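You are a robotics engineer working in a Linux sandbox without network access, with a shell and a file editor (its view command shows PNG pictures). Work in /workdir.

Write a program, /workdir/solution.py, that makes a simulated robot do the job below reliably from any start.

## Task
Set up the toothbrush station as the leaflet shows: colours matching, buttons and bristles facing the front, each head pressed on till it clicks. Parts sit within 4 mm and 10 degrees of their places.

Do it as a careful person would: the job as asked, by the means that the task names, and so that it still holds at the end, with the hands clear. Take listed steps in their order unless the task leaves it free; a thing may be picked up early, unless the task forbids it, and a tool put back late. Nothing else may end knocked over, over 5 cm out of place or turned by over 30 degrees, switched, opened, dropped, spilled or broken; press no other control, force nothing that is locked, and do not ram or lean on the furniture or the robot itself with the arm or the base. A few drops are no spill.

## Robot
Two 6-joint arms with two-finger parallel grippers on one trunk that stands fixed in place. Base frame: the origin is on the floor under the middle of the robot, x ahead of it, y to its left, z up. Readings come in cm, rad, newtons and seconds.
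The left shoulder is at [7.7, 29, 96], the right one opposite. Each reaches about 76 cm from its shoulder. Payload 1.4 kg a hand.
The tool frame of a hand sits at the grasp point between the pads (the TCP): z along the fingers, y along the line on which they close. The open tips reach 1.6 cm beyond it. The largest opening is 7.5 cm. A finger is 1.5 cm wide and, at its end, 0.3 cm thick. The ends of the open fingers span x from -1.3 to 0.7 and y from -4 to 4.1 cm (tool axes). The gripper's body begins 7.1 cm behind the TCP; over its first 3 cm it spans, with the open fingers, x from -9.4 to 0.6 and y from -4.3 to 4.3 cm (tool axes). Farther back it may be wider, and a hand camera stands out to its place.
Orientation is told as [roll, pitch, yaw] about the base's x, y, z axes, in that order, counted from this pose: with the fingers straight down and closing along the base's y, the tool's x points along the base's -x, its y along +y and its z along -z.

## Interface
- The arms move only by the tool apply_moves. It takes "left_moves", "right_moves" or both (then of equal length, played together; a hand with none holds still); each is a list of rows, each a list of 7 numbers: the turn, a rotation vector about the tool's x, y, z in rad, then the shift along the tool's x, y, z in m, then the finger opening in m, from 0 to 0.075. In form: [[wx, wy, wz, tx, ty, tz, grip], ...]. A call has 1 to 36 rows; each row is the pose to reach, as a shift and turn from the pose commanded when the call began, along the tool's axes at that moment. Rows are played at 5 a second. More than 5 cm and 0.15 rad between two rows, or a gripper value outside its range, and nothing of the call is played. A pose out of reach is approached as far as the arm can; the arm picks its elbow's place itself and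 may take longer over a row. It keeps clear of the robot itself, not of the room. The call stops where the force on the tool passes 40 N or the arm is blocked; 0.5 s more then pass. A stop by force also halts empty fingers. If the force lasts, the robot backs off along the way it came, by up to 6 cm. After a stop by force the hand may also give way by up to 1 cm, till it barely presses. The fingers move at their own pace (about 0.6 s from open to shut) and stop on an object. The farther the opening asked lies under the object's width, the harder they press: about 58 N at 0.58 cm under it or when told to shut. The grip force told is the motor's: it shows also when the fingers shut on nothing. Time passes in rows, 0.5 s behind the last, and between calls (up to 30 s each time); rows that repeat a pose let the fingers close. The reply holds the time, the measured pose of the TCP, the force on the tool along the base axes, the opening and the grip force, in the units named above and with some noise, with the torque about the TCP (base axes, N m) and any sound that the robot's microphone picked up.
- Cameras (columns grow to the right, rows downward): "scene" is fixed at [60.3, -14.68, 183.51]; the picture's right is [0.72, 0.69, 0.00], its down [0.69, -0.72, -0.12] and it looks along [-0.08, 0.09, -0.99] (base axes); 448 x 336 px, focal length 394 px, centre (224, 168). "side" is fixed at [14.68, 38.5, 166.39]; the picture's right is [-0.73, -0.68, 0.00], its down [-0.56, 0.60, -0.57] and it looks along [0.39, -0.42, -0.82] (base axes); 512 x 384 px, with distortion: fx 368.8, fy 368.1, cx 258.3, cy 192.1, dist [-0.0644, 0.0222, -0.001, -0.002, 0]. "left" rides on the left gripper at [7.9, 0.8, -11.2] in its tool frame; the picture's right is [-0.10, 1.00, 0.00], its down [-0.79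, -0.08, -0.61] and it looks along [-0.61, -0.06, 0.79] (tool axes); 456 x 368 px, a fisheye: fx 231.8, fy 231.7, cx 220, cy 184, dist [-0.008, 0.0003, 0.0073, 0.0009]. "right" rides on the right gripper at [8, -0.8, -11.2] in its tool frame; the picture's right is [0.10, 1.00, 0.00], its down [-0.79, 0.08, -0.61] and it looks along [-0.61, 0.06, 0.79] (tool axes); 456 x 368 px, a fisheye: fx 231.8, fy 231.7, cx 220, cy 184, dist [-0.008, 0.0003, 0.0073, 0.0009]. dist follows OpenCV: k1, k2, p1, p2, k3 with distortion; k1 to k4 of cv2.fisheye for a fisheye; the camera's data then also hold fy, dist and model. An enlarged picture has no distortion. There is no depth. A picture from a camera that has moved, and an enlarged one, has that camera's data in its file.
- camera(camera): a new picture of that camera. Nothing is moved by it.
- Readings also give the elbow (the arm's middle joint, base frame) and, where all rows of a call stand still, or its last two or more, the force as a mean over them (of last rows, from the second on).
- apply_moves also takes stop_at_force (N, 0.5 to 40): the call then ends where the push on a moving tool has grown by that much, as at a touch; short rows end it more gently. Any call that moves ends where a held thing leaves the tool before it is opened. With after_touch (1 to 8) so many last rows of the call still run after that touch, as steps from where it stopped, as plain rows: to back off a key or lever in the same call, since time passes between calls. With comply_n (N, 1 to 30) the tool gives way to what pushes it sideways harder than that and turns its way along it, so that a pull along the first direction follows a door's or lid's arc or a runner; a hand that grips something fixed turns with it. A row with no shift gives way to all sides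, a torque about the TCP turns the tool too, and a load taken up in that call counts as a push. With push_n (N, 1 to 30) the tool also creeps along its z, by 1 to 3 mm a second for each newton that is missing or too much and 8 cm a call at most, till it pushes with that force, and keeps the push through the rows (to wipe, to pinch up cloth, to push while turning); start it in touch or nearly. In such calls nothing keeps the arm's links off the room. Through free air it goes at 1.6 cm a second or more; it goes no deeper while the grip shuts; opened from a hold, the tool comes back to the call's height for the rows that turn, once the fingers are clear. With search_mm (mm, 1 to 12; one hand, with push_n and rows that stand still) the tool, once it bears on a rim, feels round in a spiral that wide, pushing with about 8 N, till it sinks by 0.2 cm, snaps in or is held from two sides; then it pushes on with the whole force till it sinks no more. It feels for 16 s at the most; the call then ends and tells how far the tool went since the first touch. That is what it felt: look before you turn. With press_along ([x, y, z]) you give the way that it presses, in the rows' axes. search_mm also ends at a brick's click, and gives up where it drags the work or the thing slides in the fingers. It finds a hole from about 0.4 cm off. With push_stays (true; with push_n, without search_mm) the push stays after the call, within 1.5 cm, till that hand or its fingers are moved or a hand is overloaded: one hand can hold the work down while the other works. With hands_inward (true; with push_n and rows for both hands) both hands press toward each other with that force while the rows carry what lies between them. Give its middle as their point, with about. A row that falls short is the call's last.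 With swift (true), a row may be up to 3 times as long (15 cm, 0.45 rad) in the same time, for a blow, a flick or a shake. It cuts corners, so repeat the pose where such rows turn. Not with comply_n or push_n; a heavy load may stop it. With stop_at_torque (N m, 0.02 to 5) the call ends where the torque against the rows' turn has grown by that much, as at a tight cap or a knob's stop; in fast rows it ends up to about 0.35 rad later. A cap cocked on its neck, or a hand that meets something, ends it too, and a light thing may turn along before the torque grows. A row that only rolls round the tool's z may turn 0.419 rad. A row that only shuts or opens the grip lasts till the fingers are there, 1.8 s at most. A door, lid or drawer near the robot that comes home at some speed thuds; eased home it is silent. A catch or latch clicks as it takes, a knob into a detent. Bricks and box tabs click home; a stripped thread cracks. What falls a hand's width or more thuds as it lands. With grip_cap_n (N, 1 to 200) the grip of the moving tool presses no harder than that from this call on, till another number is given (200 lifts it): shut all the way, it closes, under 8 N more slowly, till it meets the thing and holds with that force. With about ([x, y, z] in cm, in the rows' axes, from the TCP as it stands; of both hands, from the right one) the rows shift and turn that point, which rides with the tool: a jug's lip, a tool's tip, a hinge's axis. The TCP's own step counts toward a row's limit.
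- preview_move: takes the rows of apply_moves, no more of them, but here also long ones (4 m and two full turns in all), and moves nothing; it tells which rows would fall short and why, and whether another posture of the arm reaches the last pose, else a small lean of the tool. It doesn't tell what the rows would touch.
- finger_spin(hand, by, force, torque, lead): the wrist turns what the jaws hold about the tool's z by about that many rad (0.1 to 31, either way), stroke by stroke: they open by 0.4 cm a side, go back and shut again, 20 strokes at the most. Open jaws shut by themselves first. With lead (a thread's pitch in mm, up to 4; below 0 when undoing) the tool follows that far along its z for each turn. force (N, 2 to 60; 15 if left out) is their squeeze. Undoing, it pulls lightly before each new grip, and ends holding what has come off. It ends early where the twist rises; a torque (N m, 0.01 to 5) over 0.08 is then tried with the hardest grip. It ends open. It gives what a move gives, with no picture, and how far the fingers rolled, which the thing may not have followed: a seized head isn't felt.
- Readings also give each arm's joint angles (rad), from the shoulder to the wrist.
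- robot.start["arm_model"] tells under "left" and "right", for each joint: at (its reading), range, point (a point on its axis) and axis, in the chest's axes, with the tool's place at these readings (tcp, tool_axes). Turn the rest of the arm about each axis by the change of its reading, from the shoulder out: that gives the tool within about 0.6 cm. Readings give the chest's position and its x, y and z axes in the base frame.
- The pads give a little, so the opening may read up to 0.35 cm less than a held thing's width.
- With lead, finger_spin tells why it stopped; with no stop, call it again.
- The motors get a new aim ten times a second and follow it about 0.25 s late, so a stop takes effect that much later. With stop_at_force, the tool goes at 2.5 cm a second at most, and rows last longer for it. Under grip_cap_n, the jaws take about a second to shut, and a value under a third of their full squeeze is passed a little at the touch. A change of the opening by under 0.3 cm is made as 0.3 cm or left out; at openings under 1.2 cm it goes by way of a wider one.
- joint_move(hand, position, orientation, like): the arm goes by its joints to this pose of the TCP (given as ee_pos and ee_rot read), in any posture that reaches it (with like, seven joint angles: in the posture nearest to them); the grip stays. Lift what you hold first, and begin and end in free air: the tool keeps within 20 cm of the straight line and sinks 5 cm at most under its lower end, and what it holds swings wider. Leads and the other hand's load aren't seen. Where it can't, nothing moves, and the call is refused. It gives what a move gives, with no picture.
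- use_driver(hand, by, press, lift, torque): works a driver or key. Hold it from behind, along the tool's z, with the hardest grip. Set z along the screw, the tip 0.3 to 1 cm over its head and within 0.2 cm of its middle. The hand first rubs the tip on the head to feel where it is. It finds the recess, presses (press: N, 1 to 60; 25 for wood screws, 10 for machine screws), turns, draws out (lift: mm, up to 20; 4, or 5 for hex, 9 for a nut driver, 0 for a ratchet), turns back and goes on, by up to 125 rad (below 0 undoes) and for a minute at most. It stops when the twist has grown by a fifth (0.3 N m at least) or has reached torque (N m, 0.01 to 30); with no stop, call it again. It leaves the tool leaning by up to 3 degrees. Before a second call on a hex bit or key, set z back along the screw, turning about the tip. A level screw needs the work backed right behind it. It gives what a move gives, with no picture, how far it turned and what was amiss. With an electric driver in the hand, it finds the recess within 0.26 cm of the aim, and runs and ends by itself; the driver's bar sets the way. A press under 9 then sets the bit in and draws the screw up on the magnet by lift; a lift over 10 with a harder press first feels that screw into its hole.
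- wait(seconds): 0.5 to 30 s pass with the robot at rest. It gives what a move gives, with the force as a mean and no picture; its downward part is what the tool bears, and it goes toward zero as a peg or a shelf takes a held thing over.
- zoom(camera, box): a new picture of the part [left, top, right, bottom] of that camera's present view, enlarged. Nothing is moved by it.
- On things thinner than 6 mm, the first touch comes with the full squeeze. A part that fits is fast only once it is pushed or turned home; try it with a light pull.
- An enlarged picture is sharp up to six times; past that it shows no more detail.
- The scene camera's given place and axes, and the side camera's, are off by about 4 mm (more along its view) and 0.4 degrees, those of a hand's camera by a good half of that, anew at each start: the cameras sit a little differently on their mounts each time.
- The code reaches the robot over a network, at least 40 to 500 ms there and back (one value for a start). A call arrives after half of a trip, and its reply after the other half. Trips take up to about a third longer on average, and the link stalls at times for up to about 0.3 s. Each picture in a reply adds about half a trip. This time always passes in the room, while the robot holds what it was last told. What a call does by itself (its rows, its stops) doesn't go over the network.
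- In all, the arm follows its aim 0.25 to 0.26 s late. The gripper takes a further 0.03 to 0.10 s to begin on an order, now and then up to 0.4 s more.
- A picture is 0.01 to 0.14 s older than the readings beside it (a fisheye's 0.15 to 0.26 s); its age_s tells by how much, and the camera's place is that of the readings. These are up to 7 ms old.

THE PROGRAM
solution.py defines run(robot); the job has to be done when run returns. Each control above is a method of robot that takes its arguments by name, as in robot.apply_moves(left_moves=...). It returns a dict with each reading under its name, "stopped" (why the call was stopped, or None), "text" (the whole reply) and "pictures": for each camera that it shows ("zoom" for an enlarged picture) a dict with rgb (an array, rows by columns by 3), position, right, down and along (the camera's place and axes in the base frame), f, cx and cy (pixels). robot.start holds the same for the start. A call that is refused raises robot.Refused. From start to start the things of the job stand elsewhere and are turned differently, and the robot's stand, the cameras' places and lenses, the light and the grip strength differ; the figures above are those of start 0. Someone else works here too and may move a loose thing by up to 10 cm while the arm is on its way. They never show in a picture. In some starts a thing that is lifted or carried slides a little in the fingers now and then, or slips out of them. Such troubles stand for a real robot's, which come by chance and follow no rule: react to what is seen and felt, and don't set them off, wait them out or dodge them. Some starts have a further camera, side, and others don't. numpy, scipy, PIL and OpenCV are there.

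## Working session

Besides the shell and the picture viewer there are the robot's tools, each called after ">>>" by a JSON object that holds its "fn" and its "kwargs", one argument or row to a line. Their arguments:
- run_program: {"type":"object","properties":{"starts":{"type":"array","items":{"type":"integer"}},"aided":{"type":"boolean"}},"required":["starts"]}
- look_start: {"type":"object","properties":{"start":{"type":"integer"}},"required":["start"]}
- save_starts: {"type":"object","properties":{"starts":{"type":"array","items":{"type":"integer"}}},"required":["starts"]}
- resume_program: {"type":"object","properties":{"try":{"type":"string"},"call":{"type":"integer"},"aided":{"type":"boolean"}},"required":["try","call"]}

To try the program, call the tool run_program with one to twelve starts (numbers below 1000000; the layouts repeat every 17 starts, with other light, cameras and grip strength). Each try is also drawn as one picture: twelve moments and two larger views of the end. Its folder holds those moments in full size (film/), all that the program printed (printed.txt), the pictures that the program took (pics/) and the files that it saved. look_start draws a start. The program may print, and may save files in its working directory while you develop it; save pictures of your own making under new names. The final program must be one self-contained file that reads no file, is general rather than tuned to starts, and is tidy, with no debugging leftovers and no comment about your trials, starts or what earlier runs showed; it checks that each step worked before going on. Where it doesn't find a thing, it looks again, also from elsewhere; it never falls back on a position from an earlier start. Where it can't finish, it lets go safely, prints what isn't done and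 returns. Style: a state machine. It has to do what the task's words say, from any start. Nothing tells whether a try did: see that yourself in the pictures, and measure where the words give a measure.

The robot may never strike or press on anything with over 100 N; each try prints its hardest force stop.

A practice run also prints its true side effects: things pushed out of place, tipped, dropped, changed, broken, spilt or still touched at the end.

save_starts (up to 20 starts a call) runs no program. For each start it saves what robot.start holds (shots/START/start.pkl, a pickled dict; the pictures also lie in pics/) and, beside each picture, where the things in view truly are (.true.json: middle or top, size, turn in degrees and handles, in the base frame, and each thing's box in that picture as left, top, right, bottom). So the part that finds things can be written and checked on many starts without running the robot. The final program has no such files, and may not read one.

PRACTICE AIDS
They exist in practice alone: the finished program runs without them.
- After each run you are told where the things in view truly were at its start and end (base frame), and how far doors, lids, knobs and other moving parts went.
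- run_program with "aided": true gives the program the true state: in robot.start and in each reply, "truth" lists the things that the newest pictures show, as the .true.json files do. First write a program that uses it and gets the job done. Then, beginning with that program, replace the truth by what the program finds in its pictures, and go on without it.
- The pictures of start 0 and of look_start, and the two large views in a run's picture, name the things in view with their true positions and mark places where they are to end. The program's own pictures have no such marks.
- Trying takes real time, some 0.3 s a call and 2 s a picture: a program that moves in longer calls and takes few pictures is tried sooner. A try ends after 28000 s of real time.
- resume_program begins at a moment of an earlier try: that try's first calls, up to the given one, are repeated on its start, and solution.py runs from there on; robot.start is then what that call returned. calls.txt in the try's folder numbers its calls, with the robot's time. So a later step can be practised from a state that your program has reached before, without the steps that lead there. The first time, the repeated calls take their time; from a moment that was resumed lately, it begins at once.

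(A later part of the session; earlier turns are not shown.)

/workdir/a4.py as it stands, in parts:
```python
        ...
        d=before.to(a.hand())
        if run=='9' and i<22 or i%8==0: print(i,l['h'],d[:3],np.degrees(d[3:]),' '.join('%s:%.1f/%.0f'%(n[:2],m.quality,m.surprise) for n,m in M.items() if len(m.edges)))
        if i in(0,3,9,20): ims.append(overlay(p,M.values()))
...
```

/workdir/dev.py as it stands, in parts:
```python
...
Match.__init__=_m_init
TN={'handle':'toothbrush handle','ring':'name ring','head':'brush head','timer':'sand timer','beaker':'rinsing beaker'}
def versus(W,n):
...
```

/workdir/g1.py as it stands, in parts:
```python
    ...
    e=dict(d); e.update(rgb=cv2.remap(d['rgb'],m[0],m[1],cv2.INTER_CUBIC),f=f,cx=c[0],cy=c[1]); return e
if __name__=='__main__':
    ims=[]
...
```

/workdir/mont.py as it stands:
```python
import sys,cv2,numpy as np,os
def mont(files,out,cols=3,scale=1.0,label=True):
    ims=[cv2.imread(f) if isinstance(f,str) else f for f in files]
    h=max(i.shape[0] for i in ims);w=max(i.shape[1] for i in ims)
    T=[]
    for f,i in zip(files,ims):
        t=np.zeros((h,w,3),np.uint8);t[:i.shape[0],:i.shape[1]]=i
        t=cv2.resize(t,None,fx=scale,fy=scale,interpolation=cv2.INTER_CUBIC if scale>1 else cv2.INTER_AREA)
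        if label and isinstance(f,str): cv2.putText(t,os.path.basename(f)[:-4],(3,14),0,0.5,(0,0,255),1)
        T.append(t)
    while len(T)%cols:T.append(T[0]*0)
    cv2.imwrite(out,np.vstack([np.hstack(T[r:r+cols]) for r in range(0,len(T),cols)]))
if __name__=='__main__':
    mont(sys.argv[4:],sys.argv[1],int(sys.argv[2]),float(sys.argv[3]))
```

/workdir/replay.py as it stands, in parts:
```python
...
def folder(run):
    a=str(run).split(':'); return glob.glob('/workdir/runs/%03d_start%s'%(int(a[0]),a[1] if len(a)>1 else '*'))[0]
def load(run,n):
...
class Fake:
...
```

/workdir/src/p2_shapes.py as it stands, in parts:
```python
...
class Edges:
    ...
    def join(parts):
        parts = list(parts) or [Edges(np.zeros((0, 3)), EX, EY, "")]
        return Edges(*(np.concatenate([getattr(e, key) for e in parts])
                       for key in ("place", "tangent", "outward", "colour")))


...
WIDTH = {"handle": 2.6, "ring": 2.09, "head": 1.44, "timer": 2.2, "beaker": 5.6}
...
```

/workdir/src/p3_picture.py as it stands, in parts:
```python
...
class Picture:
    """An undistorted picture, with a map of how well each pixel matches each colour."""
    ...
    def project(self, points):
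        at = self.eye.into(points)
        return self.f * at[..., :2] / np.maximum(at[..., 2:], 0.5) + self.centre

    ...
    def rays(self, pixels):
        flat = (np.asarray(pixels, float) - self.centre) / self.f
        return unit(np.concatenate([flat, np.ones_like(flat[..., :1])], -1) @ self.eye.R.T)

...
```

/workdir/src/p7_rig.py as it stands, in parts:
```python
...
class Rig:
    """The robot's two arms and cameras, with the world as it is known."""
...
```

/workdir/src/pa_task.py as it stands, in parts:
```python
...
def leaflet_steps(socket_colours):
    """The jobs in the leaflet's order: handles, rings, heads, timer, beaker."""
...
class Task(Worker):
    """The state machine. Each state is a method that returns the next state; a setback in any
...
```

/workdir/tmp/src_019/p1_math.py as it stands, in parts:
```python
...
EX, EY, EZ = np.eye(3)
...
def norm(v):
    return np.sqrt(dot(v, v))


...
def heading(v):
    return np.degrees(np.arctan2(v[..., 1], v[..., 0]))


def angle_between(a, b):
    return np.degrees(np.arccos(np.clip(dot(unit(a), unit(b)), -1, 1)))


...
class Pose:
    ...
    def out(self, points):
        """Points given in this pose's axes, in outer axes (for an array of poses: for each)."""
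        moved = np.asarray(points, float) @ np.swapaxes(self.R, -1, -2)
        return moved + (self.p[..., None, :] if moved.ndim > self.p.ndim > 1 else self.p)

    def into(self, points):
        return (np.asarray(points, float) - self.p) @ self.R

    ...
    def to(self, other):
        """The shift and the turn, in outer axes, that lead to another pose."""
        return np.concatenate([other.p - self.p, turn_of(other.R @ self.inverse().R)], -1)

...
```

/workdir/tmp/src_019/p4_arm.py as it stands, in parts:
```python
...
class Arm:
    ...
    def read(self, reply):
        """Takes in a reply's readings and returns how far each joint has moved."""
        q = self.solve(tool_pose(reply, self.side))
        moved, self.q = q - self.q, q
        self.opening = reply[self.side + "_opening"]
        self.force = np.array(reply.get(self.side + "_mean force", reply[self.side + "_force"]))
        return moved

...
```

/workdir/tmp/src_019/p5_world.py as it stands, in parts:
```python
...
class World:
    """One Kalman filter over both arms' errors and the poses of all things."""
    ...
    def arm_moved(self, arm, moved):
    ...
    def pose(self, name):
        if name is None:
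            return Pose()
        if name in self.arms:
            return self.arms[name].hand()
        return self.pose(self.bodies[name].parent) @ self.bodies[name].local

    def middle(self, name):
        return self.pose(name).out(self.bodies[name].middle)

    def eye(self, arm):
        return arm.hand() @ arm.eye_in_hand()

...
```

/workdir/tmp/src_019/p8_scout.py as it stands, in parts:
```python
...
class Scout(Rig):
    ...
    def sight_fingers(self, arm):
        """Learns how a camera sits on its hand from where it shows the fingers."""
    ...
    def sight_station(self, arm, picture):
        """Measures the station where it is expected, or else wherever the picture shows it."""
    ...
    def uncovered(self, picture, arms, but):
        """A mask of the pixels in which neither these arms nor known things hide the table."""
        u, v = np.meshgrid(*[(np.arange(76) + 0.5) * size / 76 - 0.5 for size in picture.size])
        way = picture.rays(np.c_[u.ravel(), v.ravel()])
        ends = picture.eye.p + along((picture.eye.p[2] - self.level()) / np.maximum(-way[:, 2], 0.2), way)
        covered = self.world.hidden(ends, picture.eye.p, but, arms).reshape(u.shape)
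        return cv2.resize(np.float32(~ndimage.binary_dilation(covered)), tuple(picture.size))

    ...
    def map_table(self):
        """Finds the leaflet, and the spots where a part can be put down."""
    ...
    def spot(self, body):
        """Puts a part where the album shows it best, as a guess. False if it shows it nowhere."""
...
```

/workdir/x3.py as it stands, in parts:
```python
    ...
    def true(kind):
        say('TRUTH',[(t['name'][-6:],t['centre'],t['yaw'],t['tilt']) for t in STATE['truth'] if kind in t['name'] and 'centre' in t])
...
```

View /workdir/tmp/m.png

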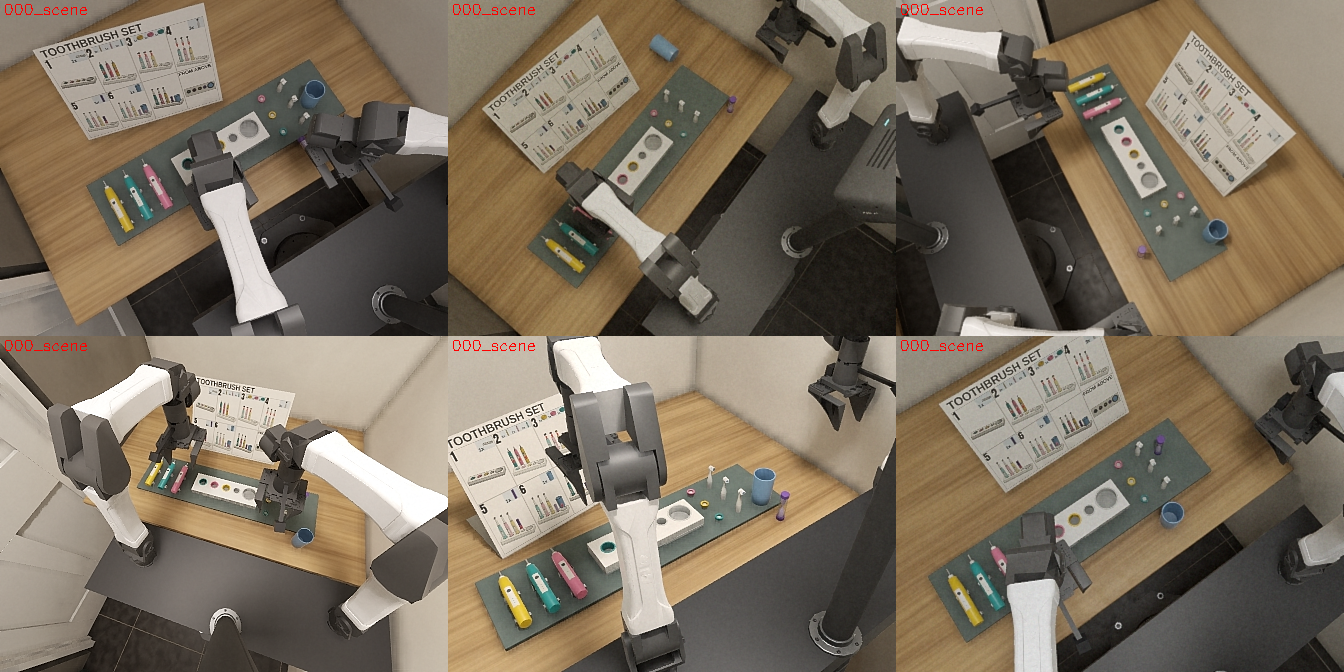

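```bash
cd /workdir; grep -n "^  #" runs/020_start1/log.txt | awk -F'#' '{split($2,a," "); if ((a[1]>=127 && a[1]<=134)||(a[1]>=160&&a[1]<=167)||(a[1]>=203&&a[1]<=229)||(a[1]>=250&&a[1]<=267)||(a[1]>=286)) print}' | cut -c1-250; ls runs/020_start1 | grep -v "^[sv][0-9]"; tail -30 runs/020_start1/printed.txt
```

```text
177:  #127 t298 l n2 d0.64 g4.60  [45.37 36.2  77.74] F [ 1.8  0.4 -1.1] op 4.6 0.0   
178:  #128 t299 l n2 d0.56 g4.60  [45.52 36.28 77.78] F [ 3.4 -0.7 -0.6] op 4.6 0.1   
179:  #129 t300 l n2 d0.67 g4.60  [45.39 36.21 77.81] F [-0.3  0.5  0.2] op 4.6 0.0   
180:  #130 t302 l n2 d0.00 g0.00 {'grip_cap_n': 35} [45.36 36.12 77.8 ] F [-0.8 -0.6  0.5] op 2.5 33.1   
181:  #131 t303 l n7 d3.53 g0.00  [45.42 36.22 80.81] F [-0.1 -1.1 -2.6] op 2.5 32.9   
185:  #133 t313 l n24 d18.64 g0.00  [45.51 18.69 86.4 ] F [-0.5 -0.1  0.4] op 2.5 33.0   
186:  #134 t318 r n22 d54.98 g7.50  [48.8   5.66 88.71] F [-3.5 -1.2  0.6] op 7.5 0.0   
236:  #160 t356 l n6 d3.22 g4.60 {'stop_at_force': 18} [44.07 29.96 76.92] F [ 2.9 -0.7 -0.1] op 4.6 0.0   
238:  #162 t358 l n2 d0.15 g4.60  [44.14 30.09 76.92] F [ 3.3 -0.6 -1.2] op 4.6 0.1   
239:  #163 t359 l n2 d0.00 g0.00 {'grip_cap_n': 35} [44.54 30.06 76.99] F [ 0.4 -0.7 -0.5] op 2.5 35.4   
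240:  #164 t361 l n7 d3.54 g0.00  [44.5  30.05 80.04] F [-0.4 -0.1 -1.7] op 2.5 35.2   
244:  #166 t376 l n29 d17.69 g0.00  [46.57 13.62 85.42] F [0.6 0.1 0.8] op 2.5 35.4   
245:  #167 t381 r n22 d50.62 g7.50  [48.57  0.86 88.39] F [-2.1 -0.2  0.3] op 7.5 0.2   
315:  #203 t428 l n6 d3.82 g4.60 {'stop_at_force': 18} [45.31 42.55 77.43] F [ 3.   0.9 -1.4] op 4.6 0.0   
317:  #205 t429 l n2 d0.83 g4.60  [45.45 42.92 78.12] F [-1.8 -0.3 -0.1] op 4.6 0.0   
318:  #206 t430 l n2 d0.74 g4.60  [45.56 42.9  77.83] F [0.1 0.4 1.2] op 4.6 0.1   
319:  #207 t431 l n2 d0.32 g4.60  [45.45 42.81 77.68] F [ 0.4 -0.5 -0.7] op 4.6 0.0   
320:  #208 t433 l n2 d0.00 g0.00 {'grip_cap_n': 35} [45.74 42.8  77.77] F [ 2.1 -0.2  0.3] op 2.5 34.5   
321:  #209 t435 l n7 d3.43 g0.00  [45.65 42.82 80.85] F [ 0.5  0.2 -1.3] op 2.5 34.7   
325:  #211 t444 l n29 d35.02 g0.00  [52.89 31.45 87.24] F [-0.9  1.   0.4] op 0.04 0.0 STOP stopped in row 7 (left hand): the held thing left the tool; the commanded p  
328:  #212 t445 l n4 d0.00 g0.00  [52.9  31.45 87.24] F [-0.6  0.3 -0.5] op 0.04 0.1   
329:  #213 t448 l n9 d4.69 g0.00  [51.57 29.81 91.13] F [ 0.6 -0.1 -0.4] op 0.04 0.1   
330:  #214 t449 l n2 d0.00 g2.00 {'grip_cap_n': 200} [51.55 29.83 91.3 ] F [ 3.  -0.8  0.7] op 2.06 0.0   
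331:  #215 t450 r n4 d0.00 g7.50  [ 28.31 -41.23 105.07] F [-0.2  1.5  0.2] op 7.48 0.0   
333:  #216 t453 l n11 d29.80 g2.00  [ 28.07  42.06 105.15] F [0.6 0.  0.4] op 2.06 0.0   
334:  #217 t457 r n19 d51.62 g7.50  [ 38.65   9.01 107.31] F [-1.7 -2.  -0.7] op 7.5 0.0   
337:  #220 t461 r n9 d20.35 g7.50  [34.22 23.68 93.9 ] F [-1.9 -2.4 -0.6] op 7.5 0.1   
340:  #223 t468 r n26 d67.85 g7.50  [ 30.22 -41.32 105.99] F [ 7.6 14.4  5.5] op 7.36 0.1   
343:  #224 t469 l n4 d0.00 g2.00  [ 28.01  42.   105.11] F [ 0.1  0.  -0.3] op 2.06 0.0   
344:  #225 t470 r n4 d0.00 g7.50  [ 30.2  -41.33 105.99] F [ 7.4 13.9  4.9] op 7.36 0.1   
346:  #226 t475 r n19 d50.81 g7.50  [ 45.51   5.25 102.19] F [-2.2 -2.3 -0.9] op 7.5 0.0   
349:  #227 t476 l n4 d0.00 g2.00  [ 27.99  42.   105.11] F [ 0.1 -0.8 -0.4] op 2.06 0.1   
350:  #228 t478 r n4 d0.00 g7.50  [ 45.47   5.2  102.15] F [-1.8 -1.  -1. ] op 7.5 0.1   
352:  #229 t479 r n4 d7.06 g7.50  [ 40.13   8.14 105.38] F [2.5 2.3 1.8] op 7.5 0.1   
379:  #250 t525 l n6 d3.50 g4.60 {'stop_at_force': 18} [51.37 36.13 77.96] F [-1.4 -0.1  1. ] op 4.54 0.1   
381:  #252 t526 l n2 d0.25 g4.60  [51.35 36.22 77.95] F [-0.3 -0.1  0.1] op 4.54 0.1   
382:  #253 t527 l n2 d0.42 g4.60  [51.08 36.18 77.54] F [ 2.3  0.1 -0.4] op 4.54 0.1   
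383:  #254 t528 l n2 d0.47 g4.60  [51.06 36.16 77.81] F [-1.3  0.4  0.5] op 4.54 0.1   
384:  #255 t530 l n2 d0.00 g0.00 {'grip_cap_n': 35} [50.98 36.15 77.83] F [ 1.3 -0.2  1.5] op 2.5 33.3   
385:  #256 t532 l n7 d3.54 g0.00  [50.75 36.11 80.86] F [ 0.7  0.5 -1.8] op 2.5 33.1   
389:  #258 t538 l n19 d4.47 g0.00  [54.55 33.96 80.61] F [-0.8  0.3 -0.9] op 0.0 0.1 STOP stopped in row 19 (left hand): the held thing left the tool; the commanded   
392:  #259 t539 l n4 d0.00 g0.00  [54.55 33.97 80.61] F [ 0.2  0.4 -0.7] op 0.0 0.1   
393:  #260 t542 l n9 d4.69 g0.00  [54.35 33.2  84.85] F [ 0.6  0.3 -1.2] op 0.0 0.1   
394:  #261 t543 l n2 d0.00 g2.00 {'grip_cap_n': 200} [54.39 33.2  85.06] F [-0.4 -0.1 -0.7] op 1.99 0.0   
395:  #262 t544 r n4 d0.00 g7.50  [ 28.39 -41.4  105.2 ] F [1.5 3.3 1.5] op 7.47 0.1   
397:  #263 t548 l n14 d34.35 g2.00  [ 27.95  41.99 105.1 ] F [0.2 0.9 0.8] op 1.99 0.0   
398:  #264 t553 r n24 d62.59 g7.50  [37.2  19.66 97.39] F [0.7 0.2 0.7] op 7.5 0.0   
401:  #265 t554 l n4 d0.00 g2.00  [ 27.91  42.02 105.09] F [ 0.3 -0.4  0.8] op 1.99 0.1   
402:  #266 t556 r n4 d0.00 g7.50  [37.23 19.7  97.39] F [-0.1 -0.8  1.4] op 7.5 0.0   
403:  #267 t558 r n9 d4.63 g7.50  [ 35.75  17.04 100.29] F [1.2 1.9 0.1] op 7.5 0.1   
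429:  #286 t592 l n6 d3.51 g4.60 {'stop_at_force': 18} [53.44 33.47 77.27] F [-0.3  0.9  0.8] op 4.6 0.1   
431:  #288 t594 l n2 d0.54 g4.60  [53.29 33.19 77.31] F [-0.9  0.5 -0.3] op 4.6 0.1   
432:  #289 t595 l n2 d0.52 g4.60  [53.44 33.33 77.18] F [-1.7 -0.9  0.7] op 4.6 0.2   
433:  #290 t596 l n2 d0.56 g4.60  [53.12 33.21 77.08] F [ 1.6  0.1 -1.9] op 4.6 0.1   
434:  #291 t597 l n2 d0.00 g0.00 {'grip_cap_n': 35} [53.08 33.18 77.11] F [-1.1 -1.3  0.5] op 2.52 34.2   
435:  #292 t599 l n7 d3.18 g0.00  [52.98 33.18 80.13] F [ 0.5  0.3 -1. ] op 2.52 34.0   
439:  #294 t607 l n20 d22.99 g0.00  [42.71 33.47 97.34] F [2.7 0.4 0. ] op 0.18 0.0 STOP stopped in row 9 (left hand): the held thing left the tool; the commanded p {'heard': 'thud'} TEXT 1, 0.01, 96.0] | chest axes: [[1.0, 0.0, 0.0], [0.0, 1.0, -0.0
442:  #295 t612 l n19 d16.43 g0.00  [34.42 24.43 86.07] F [ 1.4 -0.7  0.1] op 0.0 45.5   
443:  #296 t616 l n18 d7.56 g0.00  [33.84 20.93 79.46] F [-0.9  0.2  0.8] op 0.0 45.4   
445:  #298 t619 l n6 d2.44 g0.00  [33.89 20.7  77.17] F [-0.9  1.   0.8] op 0.0 45.2   
446:  #299 t620 l n2 d0.24 g0.00  [33.89 20.76 77.08] F [-0.8  0.9  0.3] op 0.0 45.2   
448:  #300 t620 l n2 d0.21 g0.00  [33.84 20.81 76.87] F [-1.1  1.2  1.5] op 0.0 44.9   
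450:  #301 t622 l n2 d0.19 g0.00  [33.8  20.74 76.68] F [0.1 0.8 0.7] op 0.0 45.5   
452:  #302 t622 l n2 d0.19 g0.00  [33.85 20.7  76.48] F [-1.2  0.9  1.6] op 0.0 46.0   
454:  #303 t623 l n2 d0.20 g0.00  [33.86 20.73 76.3 ] F [-0.1 -0.9  1.2] op 0.0 45.0   
456:  #304 t624 l n2 d0.20 g0.00  [33.78 20.67 76.04] F [0.2 0.7 3.7] op 0.0 45.2   
458:  #305 t625 l n2 d0.19 g0.00  [33.83 20.8  76.02] F [ 0.5 -3.7  7.2] op 0.0 45.5   
460:  #306 t626 l n2 d0.26 g0.00  [33.82 20.78 76.09] F [ 1.  -3.3  4.1] op 0.0 44.6   
462:  #307 t628 l n2 d0.00 g3.80 {'grip_cap_n': 200} [34.81 20.45 76.2 ] F [ 3.4 -1.9  3.3] op 3.76 0.1   
463:  #308 t630 l n7 d4.96 g3.80  [34.08 18.79 80.31] F [ 0.8  0.3 -1.4] op 3.79 0.0   
464:  #309 t635 l n23 d34.27 g3.80  [ 27.83  41.85 104.98] F [ 0.2  1.1 -0.2] op 3.79 0.0   
calls.txt
film
film.png
forces.pkl
log.txt
pics
printed.txt
solution.py
start.pkl
Setback: stopped in row 7 (left hand): the held thing left the tool; the commanded pose is now the measured one
Setback: the right arm did not get where it was sent
Setback: the right arm did not get where it was sent
Setback: stopped in row 19 (left hand): the held thing left the tool; the commanded pose is now the measured one
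Setback: the right arm did not get where it was sent
Setback: stopped in row 9 (left hand): the held thing left the tool; the commanded pose is now the measured one
Not done: yellow handle, ring for the teal handle, ring for the pink handle, ring for the yellow handle, head for the teal handle, head for the pink handle, head for the yellow handle, timer, beaker
```

```bash
cd /workdir; cat replay.py; cat lib.py; cat ed.py; cat build.py; grep -rn "out of reach" runs/*/log.txt | cut -c1-420 | head -5
```

```text
from lib import *
SHAPES=dict(PART_SHAPES,station=station_shape,board=lambda c:board_shape(),table=lambda c:[],leaflet=lambda c:leaflet_shape())
STARTS={}
def folder(run):
    a=str(run).split(':'); return glob.glob('/workdir/runs/%03d_start%s'%(int(a[0]),a[1] if len(a)>1 else '*'))[0]
def load(run,n):
    d=folder(run)
    if d not in STARTS: STARTS[d]=pickle.load(open(d+'/start.pkl','rb'))
    side,call,data,snap,truth=pickle.load(open(d+'/s%03d.pkl'%n,'rb'))
    data['rgb']=cv2.imread(d+'/s%03d.png'%n)[:,:,::-1].copy()
    arms={h:Arm(STARTS[d],h) for h in('left','right')}; W=World(arms)
    for h,(q,e,o) in snap['arms'].items(): arms[h].q,arms[h].errors,arms[h].opening=q,e,o; arms[h].grip=o
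    c=snap['cov'].astype(float); W.cov=(c+c.T)/2; W.slots=snap['slots']
    for name,kind,colour,parent,p,R,sure in snap['bodies']:
        b=Body(name,kind,SHAPES[kind](colour),colour); b.parent,b.local=parent,Pose(p,R); b.sure=sure; W.bodies[name]=b
    return W,arms[side],data,truth
class Fake:
    class Refused(Exception): pass
    def __init__(s,start): s.start=start
def task_of(run,n):
    W,arm,data,_=load(run,n); d=folder(run)
    T=Task(Fake(STARTS[d])); T.world=W; T.arms=W.arms; T.planner=Planner(W)
    p=Picture(data,arm.gains); p.eye=W.eye(arm); return T,arm,p
import glob,pickle
for f in sorted(glob.glob('/workdir/src/p*.py')): exec(compile(open(f).read(),f,'exec'),globals())
np.set_printoptions(precision=2,suppress=True,linewidth=200)
from mont import mont
_mi=Match.__init__
def _m_init(s,middle=None,information=None,pull=None,edges=(),good=(),blended=(),whole=1,surprise=0.0):
    _mi(s,middle,information,pull,edges,good,blended,whole,surprise); k=np.logical_or(good,np.logical_not(blended))
    s.edges,s.good,s.surprise=(edges[k],good[k],surprise) if len(edges) else ((),(),0)
Match.__init__=_m_init
def overlay(pic,matches,k=1.5):
    im=cv2.resize(np.uint8(np.clip(pic.rgb[:,:,::-1]*255,0,255)),None,fx=k,fy=k,interpolation=cv2.INTER_CUBIC)
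    for m in matches:
        if len(m.edges)==0: continue
        for u,g in zip(m.px if hasattr(m,'px') else pic.project(m.edges.place),m.good):
            cv2.circle(im,tuple(np.round(((u+.5)*k-.5)*16).astype(int)),14,((0,255,0) if m.ok else (255,255,0)) if g else (0,0,255),-1,cv2.LINE_AA,4)
    return im
def sub(f,a,b):
    import glob
    f=glob.glob('/workdir/src/%s*.py'%f)[0] if len(f)==2 else f
    s=open(f).read(); assert s.count(a)==1,(f,s.count(a),a); open(f,'w').write(s.replace(a,b))
import sys,glob
files=sorted(glob.glob('/workdir/src/p*.py'))+sys.argv[1:]
open('/workdir/solution.py','w').write(''.join(open(f).read().rstrip('\n')+'\n\n' for f in files).rstrip('\n')+'\n')
runs/014_start9/log.txt:11:  #14 t30 l n13 d34.85 g7.50  [ 37.72  14.86 104.99] F [-2.3  0.2 -2.5] op 7.49 0.0  {'left hand out of reach, approached as far as the arm can': 'row 10 (row 10: joint 4 at its end (1 is at the shoulder); short by 2.3 cm and 0.035 rad)'}
runs/014_start9/log.txt:25:  #29 t61 l n13 d35.48 g7.50  [ 36.98  11.34 103.76] F [-2.6  1.5 -2.2] op 7.49 0.1  {'left hand out of reach, approached as far as the arm can': 'row 11 (row 11: joint 4 at its end (1 is at the shoulder); short by 2.4 cm and 0.035 rad)'}
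runs/014_start9/log.txt:39:  #44 t92 l n13 d35.22 g7.50  [ 36.92  10.44 103.44] F [-2.   1.4 -2.1] op 7.49 0.2  {'left hand out of reach, approached as far as the arm can': 'row 11 (row 11: joint 4 at its end (1 is at the shoulder); short by 1.1 cm and 0.017 rad)'}
runs/014_start9/log.txt:53:  #59 t123 l n13 d35.27 g7.50  [ 37.64  13.71 104.18] F [-2.   1.3 -1. ] op 7.49 0.1  {'left hand out of reach, approached as far as the arm can': 'row 10 (row 10: joint 4 at its end (1 is at the shoulder); short by 1.2 cm and 0.017 rad)'}
runs/014_start9/log.txt:67:  #74 t154 l n13 d35.09 g7.50  [ 37.07  11.64 103.79] F [-1.7  0.8 -0.6] op 7.49 0.1  {'left hand out of reach, approached as far as the arm can': 'row 11 (row 11: joint 4 at its end (1 is at the shoulder); short by 2.3 cm and 0.035 rad)'}
```

```bash
cd /workdir; python3 mont.py tmp/m.png 5 0.55 runs/020_start1/v0{05,07,09,11,13,15,17,19,21,23,18,22,27,28,29,32,33,34,35,56}.jpg
```

```text
(no output)
```

View /workdir/tmp/m.png

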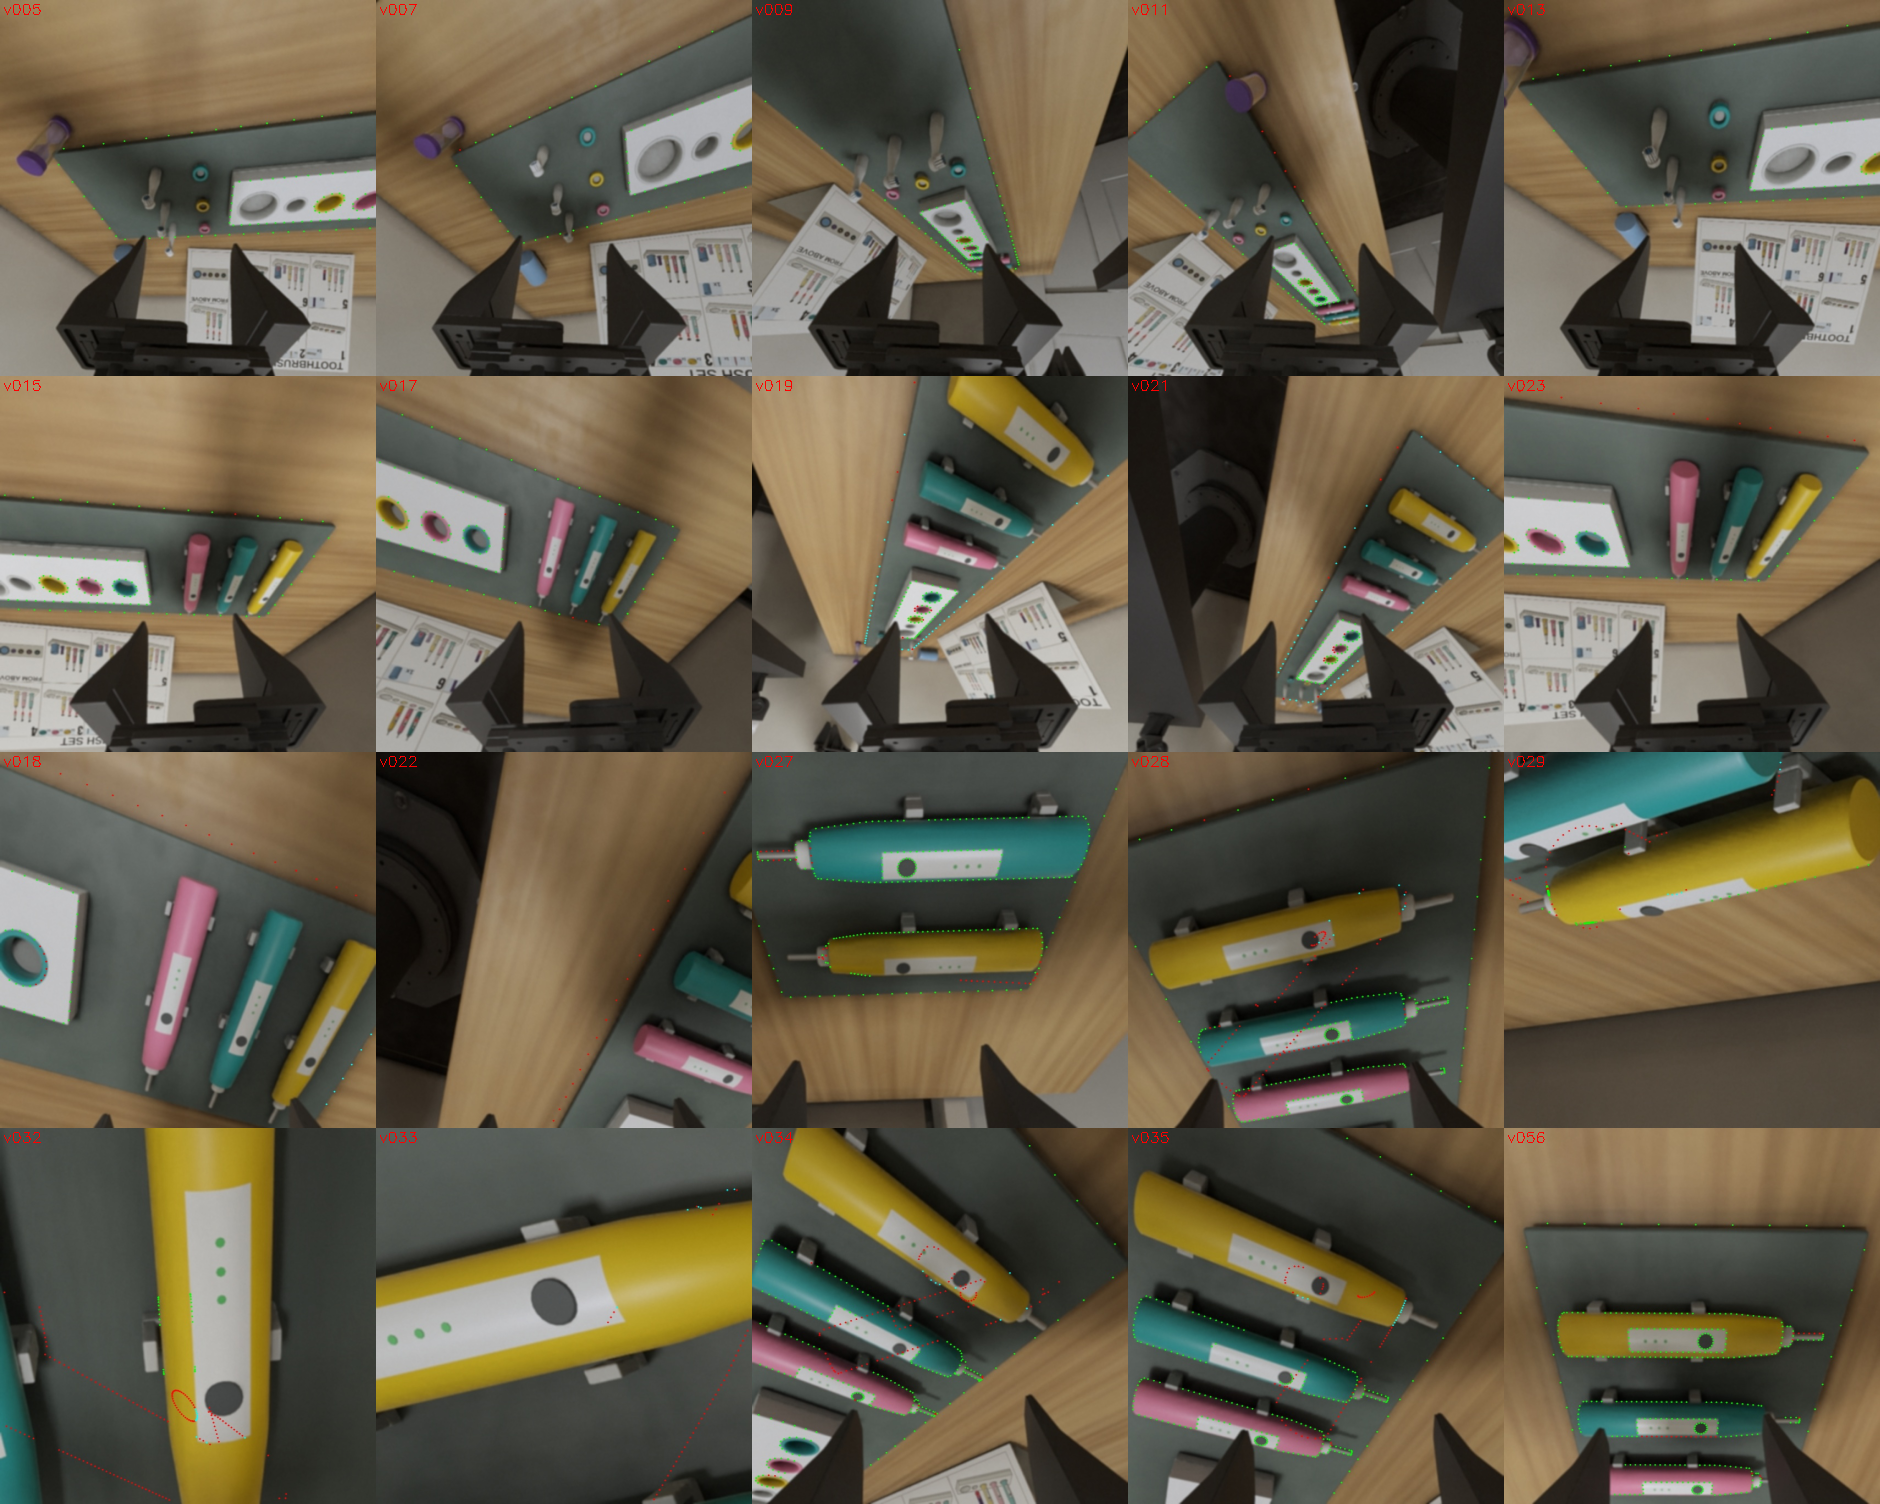

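```bash
cd /workdir; cat > sv.py <<'E'
# replay a survey offline: sv.py run:start ...
from replay import *
import re,sys,time
TN={'handle':'toothbrush handle','ring':'name ring','head':'brush head','timer':'sand timer','beaker':'rinsing beaker'}
def truth_of(d):
    s=int(d.split('start')[-1])%17
    import json
    T={}
    for f in glob.glob('/workdir/shots/%d/pics/*.true.json'%s):
        j=json.load(open(f)); j=j['things'] if isinstance(j,dict) else j
        for t in j: T[(t['name'],tuple(np.round(t['centre'],0)))]=t
    return list(T.values())
def survey(run,verbose=True,spot=True):
    d=folder(run); start=pickle.load(open(d+'/start.pkl','rb'))
    log=open(d+'/log.txt').read().split('== SEARCH')[0]
    last=max(int(x) for x in re.findall(r'^v(\d+)',log,re.M))
    T=Task(Fake(start)); W=T.world; out=[]
    meas=Rig.measure; rec=[]
    def m(self,arm,p,names,*a,**k):
        M={}; wm=World.measure
        def w(s,p,arm,name,*a,**k):
            M[name]=r=wm(s,p,arm,name,*a,**k); return r
        World.measure=w
        try: o=meas(self,arm,p,names,*a,**k)
        finally: World.measure=wm
        rec.append(' '.join('%s %.2f/%.0f/%d'%(n[0],x.quality,x.surprise,len(x.edges)) for n,x in M.items())); out.append(M); return o
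    Rig.measure=m
    nf=len(re.findall(r'^fingers',log,re.M))
    for n in range(1,last+1):
        side,call,data,snap,truth=pickle.load(open(d+'/s%03d.pkl'%n,'rb'))
        data['rgb']=cv2.imread(d+'/s%03d.png'%n)[:,:,::-1].copy()
        for h,(q,e,o) in snap['arms'].items():
            a=T.arms[h]; W.arm_moved(a,q-a.q); a.q,a.opening=q,o
        arm=T.arms[side]; p=Picture(data,arm.gains); p.eye=W.eye(arm)
        T.look=lambda arm,points: p
        rec.clear()
        if n<=2*nf and n%2: T.sight_fingers(arm); continue
        T.sight_station(arm,p)
        if n>2*nf:
            p.arm,p.q=arm,arm.q; p.open=T.uncovered(p,T.arms.values(),list(W.bodies)); T.album.append(p)
        if verbose: print(n,side[0],int(p.f),' | '.join(rec),W.pose('station').into(W.pose('board').p))
    Rig.measure=meas
    sur=[M['station'].surprise for M in out if len(M['station'].edges)]; bq=[M['board'].quality for M in out if len(M['board'].edges)]
    print(run,'surprise mean %.1f max %.1f'%(np.mean(sur),max(sur)),'board q %.2f ok %.2f'%(np.mean(bq),np.mean([M['board'].ok for M in out if len(M['board'].edges)])),'board',W.pose('station').into(W.pose('board').p),'%.2f'%heading(W.pose('station').R.T@W.pose('board').R[:,0]))
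    if spot:
        T.map_table(); T.steps=leaflet_steps(W.bodies['station'].colour); T.jobs=sum(T.steps,[])
        for job in sorted(T.jobs,key=lambda job:-WIDTH[job.kind]): T.spot(job.part)
        report(T,d)
    return T
def report(T,d):
    W=T.world; tr=truth_of(d); hs=[t for t in tr if t['name']=='name ring']
    st=np.array([np.mean([t['centre'][0] for t in hs])-1,np.mean([t['centre'][1] for t in hs])+18.5,78.2])
    s=''
    for job in T.jobs:
        if job.name not in W.bodies: s+=' %s:--'%job.kind[:4]; continue
        m=W.pose('station').into(W.middle(job.name))+st; t=min([t for t in tr if t['name']==TN[job.kind]],key=lambda t:norm(np.array(t['centre'])-m))
        s+=' %s:%.1f/%.0f'%(job.kind[:4],norm(m-t['centre']),abs(90-abs(90-angle_between(W.pose(job.name).axis,EZ))-(90-abs(90-t['tilt']))))
    print('   ',s)
if __name__=='__main__':
    for r in sys.argv[1:]: survey(r)
E
python3 sv.py 20:1 20:6
```

```text
2 l 212 s 0.84/0/83 b 0.87/3/60 [ 1.16  0.57 -3.  ]
4 r 212 s 0.88/0/83 b 1.00/5/52 [ 1.13  0.32 -3.  ]
5 r 212 s 1.00/3/53 b 1.00/2/37 [ 1.12  0.26 -3.  ]
6 r 377 s 1.00/12/96 b 0.97/12/36 [ 1.12  0.26 -3.  ]
7 r 212 s 1.00/3/29 b 0.97/4/33 [ 1.11  0.24 -3.  ]
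8 r 445 s 1.00/4/25 b 1.00/4/39 [ 1.1   0.14 -3.  ]
9 r 212 s 0.96/3/69 b 1.00/4/49 [ 1.08  0.1  -3.01]
10 r 411 s 0.96/4/110 b 1.00/2/62 [ 1.07  0.1  -3.01]
11 r 212 s 0.97/2/77 b 0.90/2/48 [ 1.06  0.09 -3.01]
12 r 437 s 0.00/0/0 b 0.43/1/14 [ 1.06  0.09 -3.01]
13 r 212 s 1.00/2/32 b 1.00/2/33 [ 1.06  0.08 -3.01]
14 r 394 s 1.00/8/23 b 0.50/5/26 [ 1.06  0.08 -3.01]
15 l 212 s 0.99/2/71 b 0.97/2/38 [ 1.05  0.05 -3.01]
16 l 372 s 0.98/8/124 b 0.97/9/38 | s 1.00/5/124 b 1.00/7/38 [ 1.09  0.12 -3.01]
17 l 212 s 0.98/3/57 b 0.94/6/33 [ 1.05  0.05 -3.  ]
18 l 436 s 0.83/2/41 b 0.29/1/21 [ 0.35 -0.04 -3.  ]
19 l 212 s 0.92/4/71 b 0.90/7/51 [ 0.33 -0.08 -3.02]
20 l 420 s 0.97/5/120 b 0.89/8/63 [ 0.31 -0.09 -3.02]
21 l 212 s 0.91/3/76 b 0.92/7/49 [ 0.3  -0.1  -3.02]
22 l 435 s 0.00/0/0 b 0.00/0/16 [ 0.3  -0.1  -3.02]
23 l 212 s 1.00/4/55 b 0.68/4/34 [ 0.39 -0.04 -2.94]
24 l 390 s 0.92/6/36 b 1.00/2/26 [ 0.38 -0.   -2.92]
20:1 surprise mean 4.0 max 11.6 board q 0.83 ok 0.57 board [ 0.38 -0.   -2.92] -0.18
     hand:0.6/0 hand:0.7/0 hand:2.0/0 ring:1.0/34 ring:0.6/0 ring:51.4/90 head:0.8/0 head:0.7/0 head:0.5/0 time:1.7/12 beak:0.7/1
2 l 212 s 0.96/0/83 b 1.00/3/44 [ 1.02  0.05 -3.  ]
4 r 212 s 0.93/0/83 b 1.00/3/49 [ 1.01 -0.06 -3.  ]
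5 r 212 s 1.00/1/54 b 1.00/2/35 [ 1.03 -0.05 -3.  ]
6 r 377 s 1.00/2/99 b 1.00/2/37 [ 1.04 -0.03 -3.  ]
7 r 212 s 1.00/1/34 b 0.97/2/31 [ 1.02 -0.   -3.  ]
8 r 430 s 1.00/2/24 b 1.00/2/34 [ 1.02  0.   -3.  ]
9 r 212 s 0.97/2/67 b 1.00/3/48 [ 1.01 -0.   -3.  ]
10 r 398 s 0.98/2/107 b 1.00/2/60 [ 1.   -0.01 -3.01]
11 r 212 s 0.96/1/76 b 0.89/2/45 [ 1.   -0.01 -3.01]
12 r 438 s 0.00/0/0 b 0.41/0/17 [ 1.   -0.01 -3.01]
13 r 212 s 1.00/1/30 b 1.00/2/32 [ 1.01 -0.01 -3.01]
14 r 394 s 1.00/1/23 b 1.00/1/24 [ 1.01 -0.02 -3.01]
15 l 212 s 1.00/1/70 b 0.97/1/37 [ 1.01 -0.01 -3.01]
16 l 377 s 0.98/1/124 b 0.97/1/38 [ 1.01 -0.   -3.01]
17 l 212 s 1.00/2/57 b 0.94/2/32 [ 1.   -0.03 -3.01]
18 l 430 s 0.85/2/40 b 1.00/1/38 [ 0.99 -0.03 -3.01]
19 l 212 s 0.93/2/70 b 1.00/2/49 [ 0.99 -0.03 -3.01]
20 l 409 s 0.96/2/111 b 1.00/2/63 [ 0.99 -0.03 -3.01]
21 l 212 s 0.92/2/77 b 0.84/2/44 [ 0.98 -0.05 -3.01]
22 l 439 s 0.00/0/0 b 0.62/2/16 [ 0.98 -0.05 -3.01]
23 l 212 s 1.00/1/58 b 0.91/1/34 [ 0.98 -0.04 -3.01]
24 l 397 s 0.91/2/35 b 1.00/1/26 [ 0.98 -0.04 -3.01]
20:6 surprise mean 1.5 max 2.5 board q 0.93 ok 0.91 board [ 0.98 -0.04 -3.01] 0.02
     hand:0.7/0 hand:0.8/0 hand:0.8/0 ring:0.1/36 ring:0.2/0 ring:0.2/38 head:0.4/0 head:0.2/0 head:0.3/0 time:0.4/11 beak:0.8/6
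```

```bash
cd /workdir; cat > t2.py <<'E'
from replay import *
import sys
for run in sys.argv[1:]:
    d=folder(run); print(run, open(d+'/calls.txt').read().split('\n')[8:14])
    for n in range(5,24,2):
        P=[]
        for k in (n,n+1):
            side,call,data,snap,truth=pickle.load(open(d+'/s%03d.pkl'%k,'rb')); data['rgb']=cv2.imread(d+'/s%03d.png'%k)[:,:,::-1].copy(); P.append((Picture(data),data))
        (a,da),(b,db)=P
        u,v=np.meshgrid(np.arange(b.size[0]),np.arange(b.size[1])); uv=np.dstack([u,v]).astype(float)
        m=a.project(b.eye.p+40*b.rays(uv)).astype(np.float32)
        ga=cv2.remap(cv2.cvtColor(a.rgb,cv2.COLOR_RGB2GRAY),m[...,0],m[...,1],cv2.INTER_CUBIC); gb=cv2.GaussianBlur(cv2.cvtColor(b.rgb,cv2.COLOR_RGB2GRAY),(0,0),1.5)
        mask=np.uint8((m>3).all(2)&(m<a.size-4).all(2)&(gb>0.2))
        H=np.eye(2,3,dtype=np.float32)
        try: cc,H=cv2.findTransformECC(ga,gb,H,cv2.MOTION_AFFINE,(3,60,1e-6),mask,5)
        except cv2.error: cc=0
        c=np.r_[b.size/2,1]; print(n,side[0],'age',da.get('age_s'),db.get('age_s'),'read move',a.eye.to(b.eye)[:3]*10,np.degrees(a.eye.to(b.eye)[3:]),'img shift px',H@c-c[:2],'scale',np.round(np.diag(H[:,:2]),4)*100-100,'cc %.3f'%cc)
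E
python3 t2.py 20:1 20:6 20:8 | cut -c1-260
```

```text
20:1 ['9 13.1 s apply_moves', '10 13.1 s zoom', '11 13.5 s zoom', '12 15.3 s apply_moves', '13 15.3 s zoom', '14 15.7 s zoom']
5 r age 0.225 0.218 read move [ 0.1  0.2 -0.1] [ 0.04 -0.06 -0.09] img shift px [-0.13 -5.81] scale [0.85 1.36] cc 0.995
7 r age 0.238 0.221 read move [-0.5 -0.5  0.2] [-0.13  0.32 -0.09] img shift px [1.18 5.01] scale [-0.9  -0.92] cc 0.996
9 r age 0.221 0.228 read move [ 0.5  0.  -0.1] [ 0.03 -0.14  0.17] img shift px [ 0.22 -1.77] scale [-0.08  0.67] cc 0.991
11 r age 0.221 0.215 read move [-0.2 -0.1  0.3] [-0.08  0.06 -0.04] img shift px [-0.25  3.84] scale [-0.64 -1.16] cc 0.996
13 r age 0.235 0.225 read move [ 0.2  0.3 -0.1] [ 0.08 -0.09 -0.05] img shift px [-2.8  -4.44] scale [0.26 1.49] cc 0.995
15 l age 0.214 0.217 read move [ 0.1  0.  -0.1] [ 0.02 -0.04  0.02] img shift px [-2.56 -4.22] scale [0.81 1.23] cc 0.998
17 l age 0.244 0.217 read move [-0.3 -0.1  0.2] [-0.03  0.11  0.01] img shift px [-1.22 13.31] scale [-2.01 -3.23] cc 0.998
19 l age 0.233 0.24 read move [0.3 0.  0. ] [-0.01 -0.07 -0.09] img shift px [-2.08 -2.94] scale [-0.06  0.87] cc 0.994
21 l age 0.22 0.22 read move [-0.1  0.1  0.1] [0.05 0.02 0.04] img shift px [0.61 2.76] scale [-0.49 -0.54] cc 0.997
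23 l age 0.22 0.233 read move [ 0.1 -0.1 -0.1] [-0.03 -0.02  0.05] img shift px [ 0.39 -2.23] scale [0.32 0.79] cc 0.996
20:6 ['9 14.9 s apply_moves', '10 15.2 s zoom', '11 15.8 s zoom', '12 18.3 s apply_moves', '13 18.5 s zoom', '14 19.1 s zoom']
5 r age 0.194 0.204 read move [0.  0.1 0. ] [-0.   -0.   -0.01] img shift px [-0.24 -0.83] scale [0.04 0.23] cc 0.997
7 r age 0.178 0.202 read move [-0.1  0.   0. ] [0.01 0.02 0.01] img shift px [-0.03  0.66] scale [-0.14 -0.27] cc 0.999
9 r age 0.184 0.192 read move [0. 0. 0.] [ 0.01 -0.01  0.02] img shift px [-0.17 -0.79] scale [0.03 0.17] cc 0.996
11 r age 0.179 0.207 read move [0.2 0.3 0.3] [ 0.03 -0.05  0.03] img shift px [-1.03  0.83] scale [-0.24  0.04] cc 0.999
13 r age 0.175 0.189 read move [0.  0.1 0.1] [ 0.02 -0.02 -0.02] img shift px [-0.12 -0.19] scale [0.   0.09] cc 0.997
15 l age 0.206 0.21 read move [0. 0. 0.] [-0.01 -0.    0.  ] img shift px [-0.14 -0.14] scale [0.02 0.  ] cc 0.997
17 l age 0.199 0.213 read move [-0.2  0.   0.3] [-0.01  0.1  -0.  ] img shift px [-0.21  0.15] scale [-0.08 -0.1 ] cc 0.999
19 l age 0.22 0.206 read move [0. 0. 0.] [-0.   -0.01 -0.01] img shift px [-0.62 -0.81] scale [0.02 0.19] cc 0.995
21 l age 0.217 0.218 read move [0. 0. 0.] [0.01 0.01 0.  ] img shift px [ 0.3  -0.12] scale [-0.02  0.04] cc 0.996
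23 l age 0.197 0.211 read move [ 0.  -0.1  0. ] [-0.    0.    0.01] img shift px [-0.2  -0.42] scale [0.06 0.15] cc 0.997
20:8 ['9 16.2 s apply_moves', '10 16.5 s zoom', '11 17.2 s zoom', '12 19.5 s apply_moves', '13 19.8 s zoom', '14 20.6 s zoom']
5 r age 0.211 0.237 read move [ 0.   0.  -0.1] [0. 0. 0.] img shift px [-0.24 -0.18] scale [-0.05  0.03] cc 0.997
7 r age 0.225 0.221 read move [0. 0. 0.] [-0.    0.01  0.  ] img shift px [-0.01  0.64] scale [-0.12 -0.28] cc 0.997
9 r age 0.224 0.213 read move [0. 0. 0.] [ 0. -0.  0.] img shift px [-0.07 -0.37] scale [0.01 0.02] cc 0.995
11 r age 0.211 0.211 read move [0. 0. 0.] [-0.01  0.   -0.01] img shift px [-0.11  0.53] scale [ 0.02 -0.29] cc 0.998
13 r age 0.231 0.224 read move [-0.1  0.  -0.1] [-0.    0.01 -0.01] img shift px [-0.11 -0.22] scale [-0.01  0.05] cc 0.995
15 l age 0.2 0.226 read move [ 0.1 -0.1  0. ] [ 0.01 -0.02  0.03] img shift px [-1.34 -0.94] scale [0.25 0.42] cc 0.998
17 l age 0.223 0.207 read move [0.  0.  0.1] [-0.    0.01 -0.01] img shift px [-0.62  1.27] scale [-0.29 -0.22] cc 0.998
19 l age 0.219 0.195 read move [0.  0.1 0. ] [-0.   -0.01 -0.  ] img shift px [-0.19 -0.63] scale [0.01 0.16] cc 0.997
21 l age 0.223 0.206 read move [0.  0.  0.1] [0.01 0.   0.  ] img shift px [-0.17  0.14] scale [-0.05 -0.08] cc 0.999
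23 l age 0.221 0.204 read move [0. 0. 0.] [ 0.   -0.    0.01] img shift px [-0.11 -0.24] scale [0.01 0.04] cc 0.997
```

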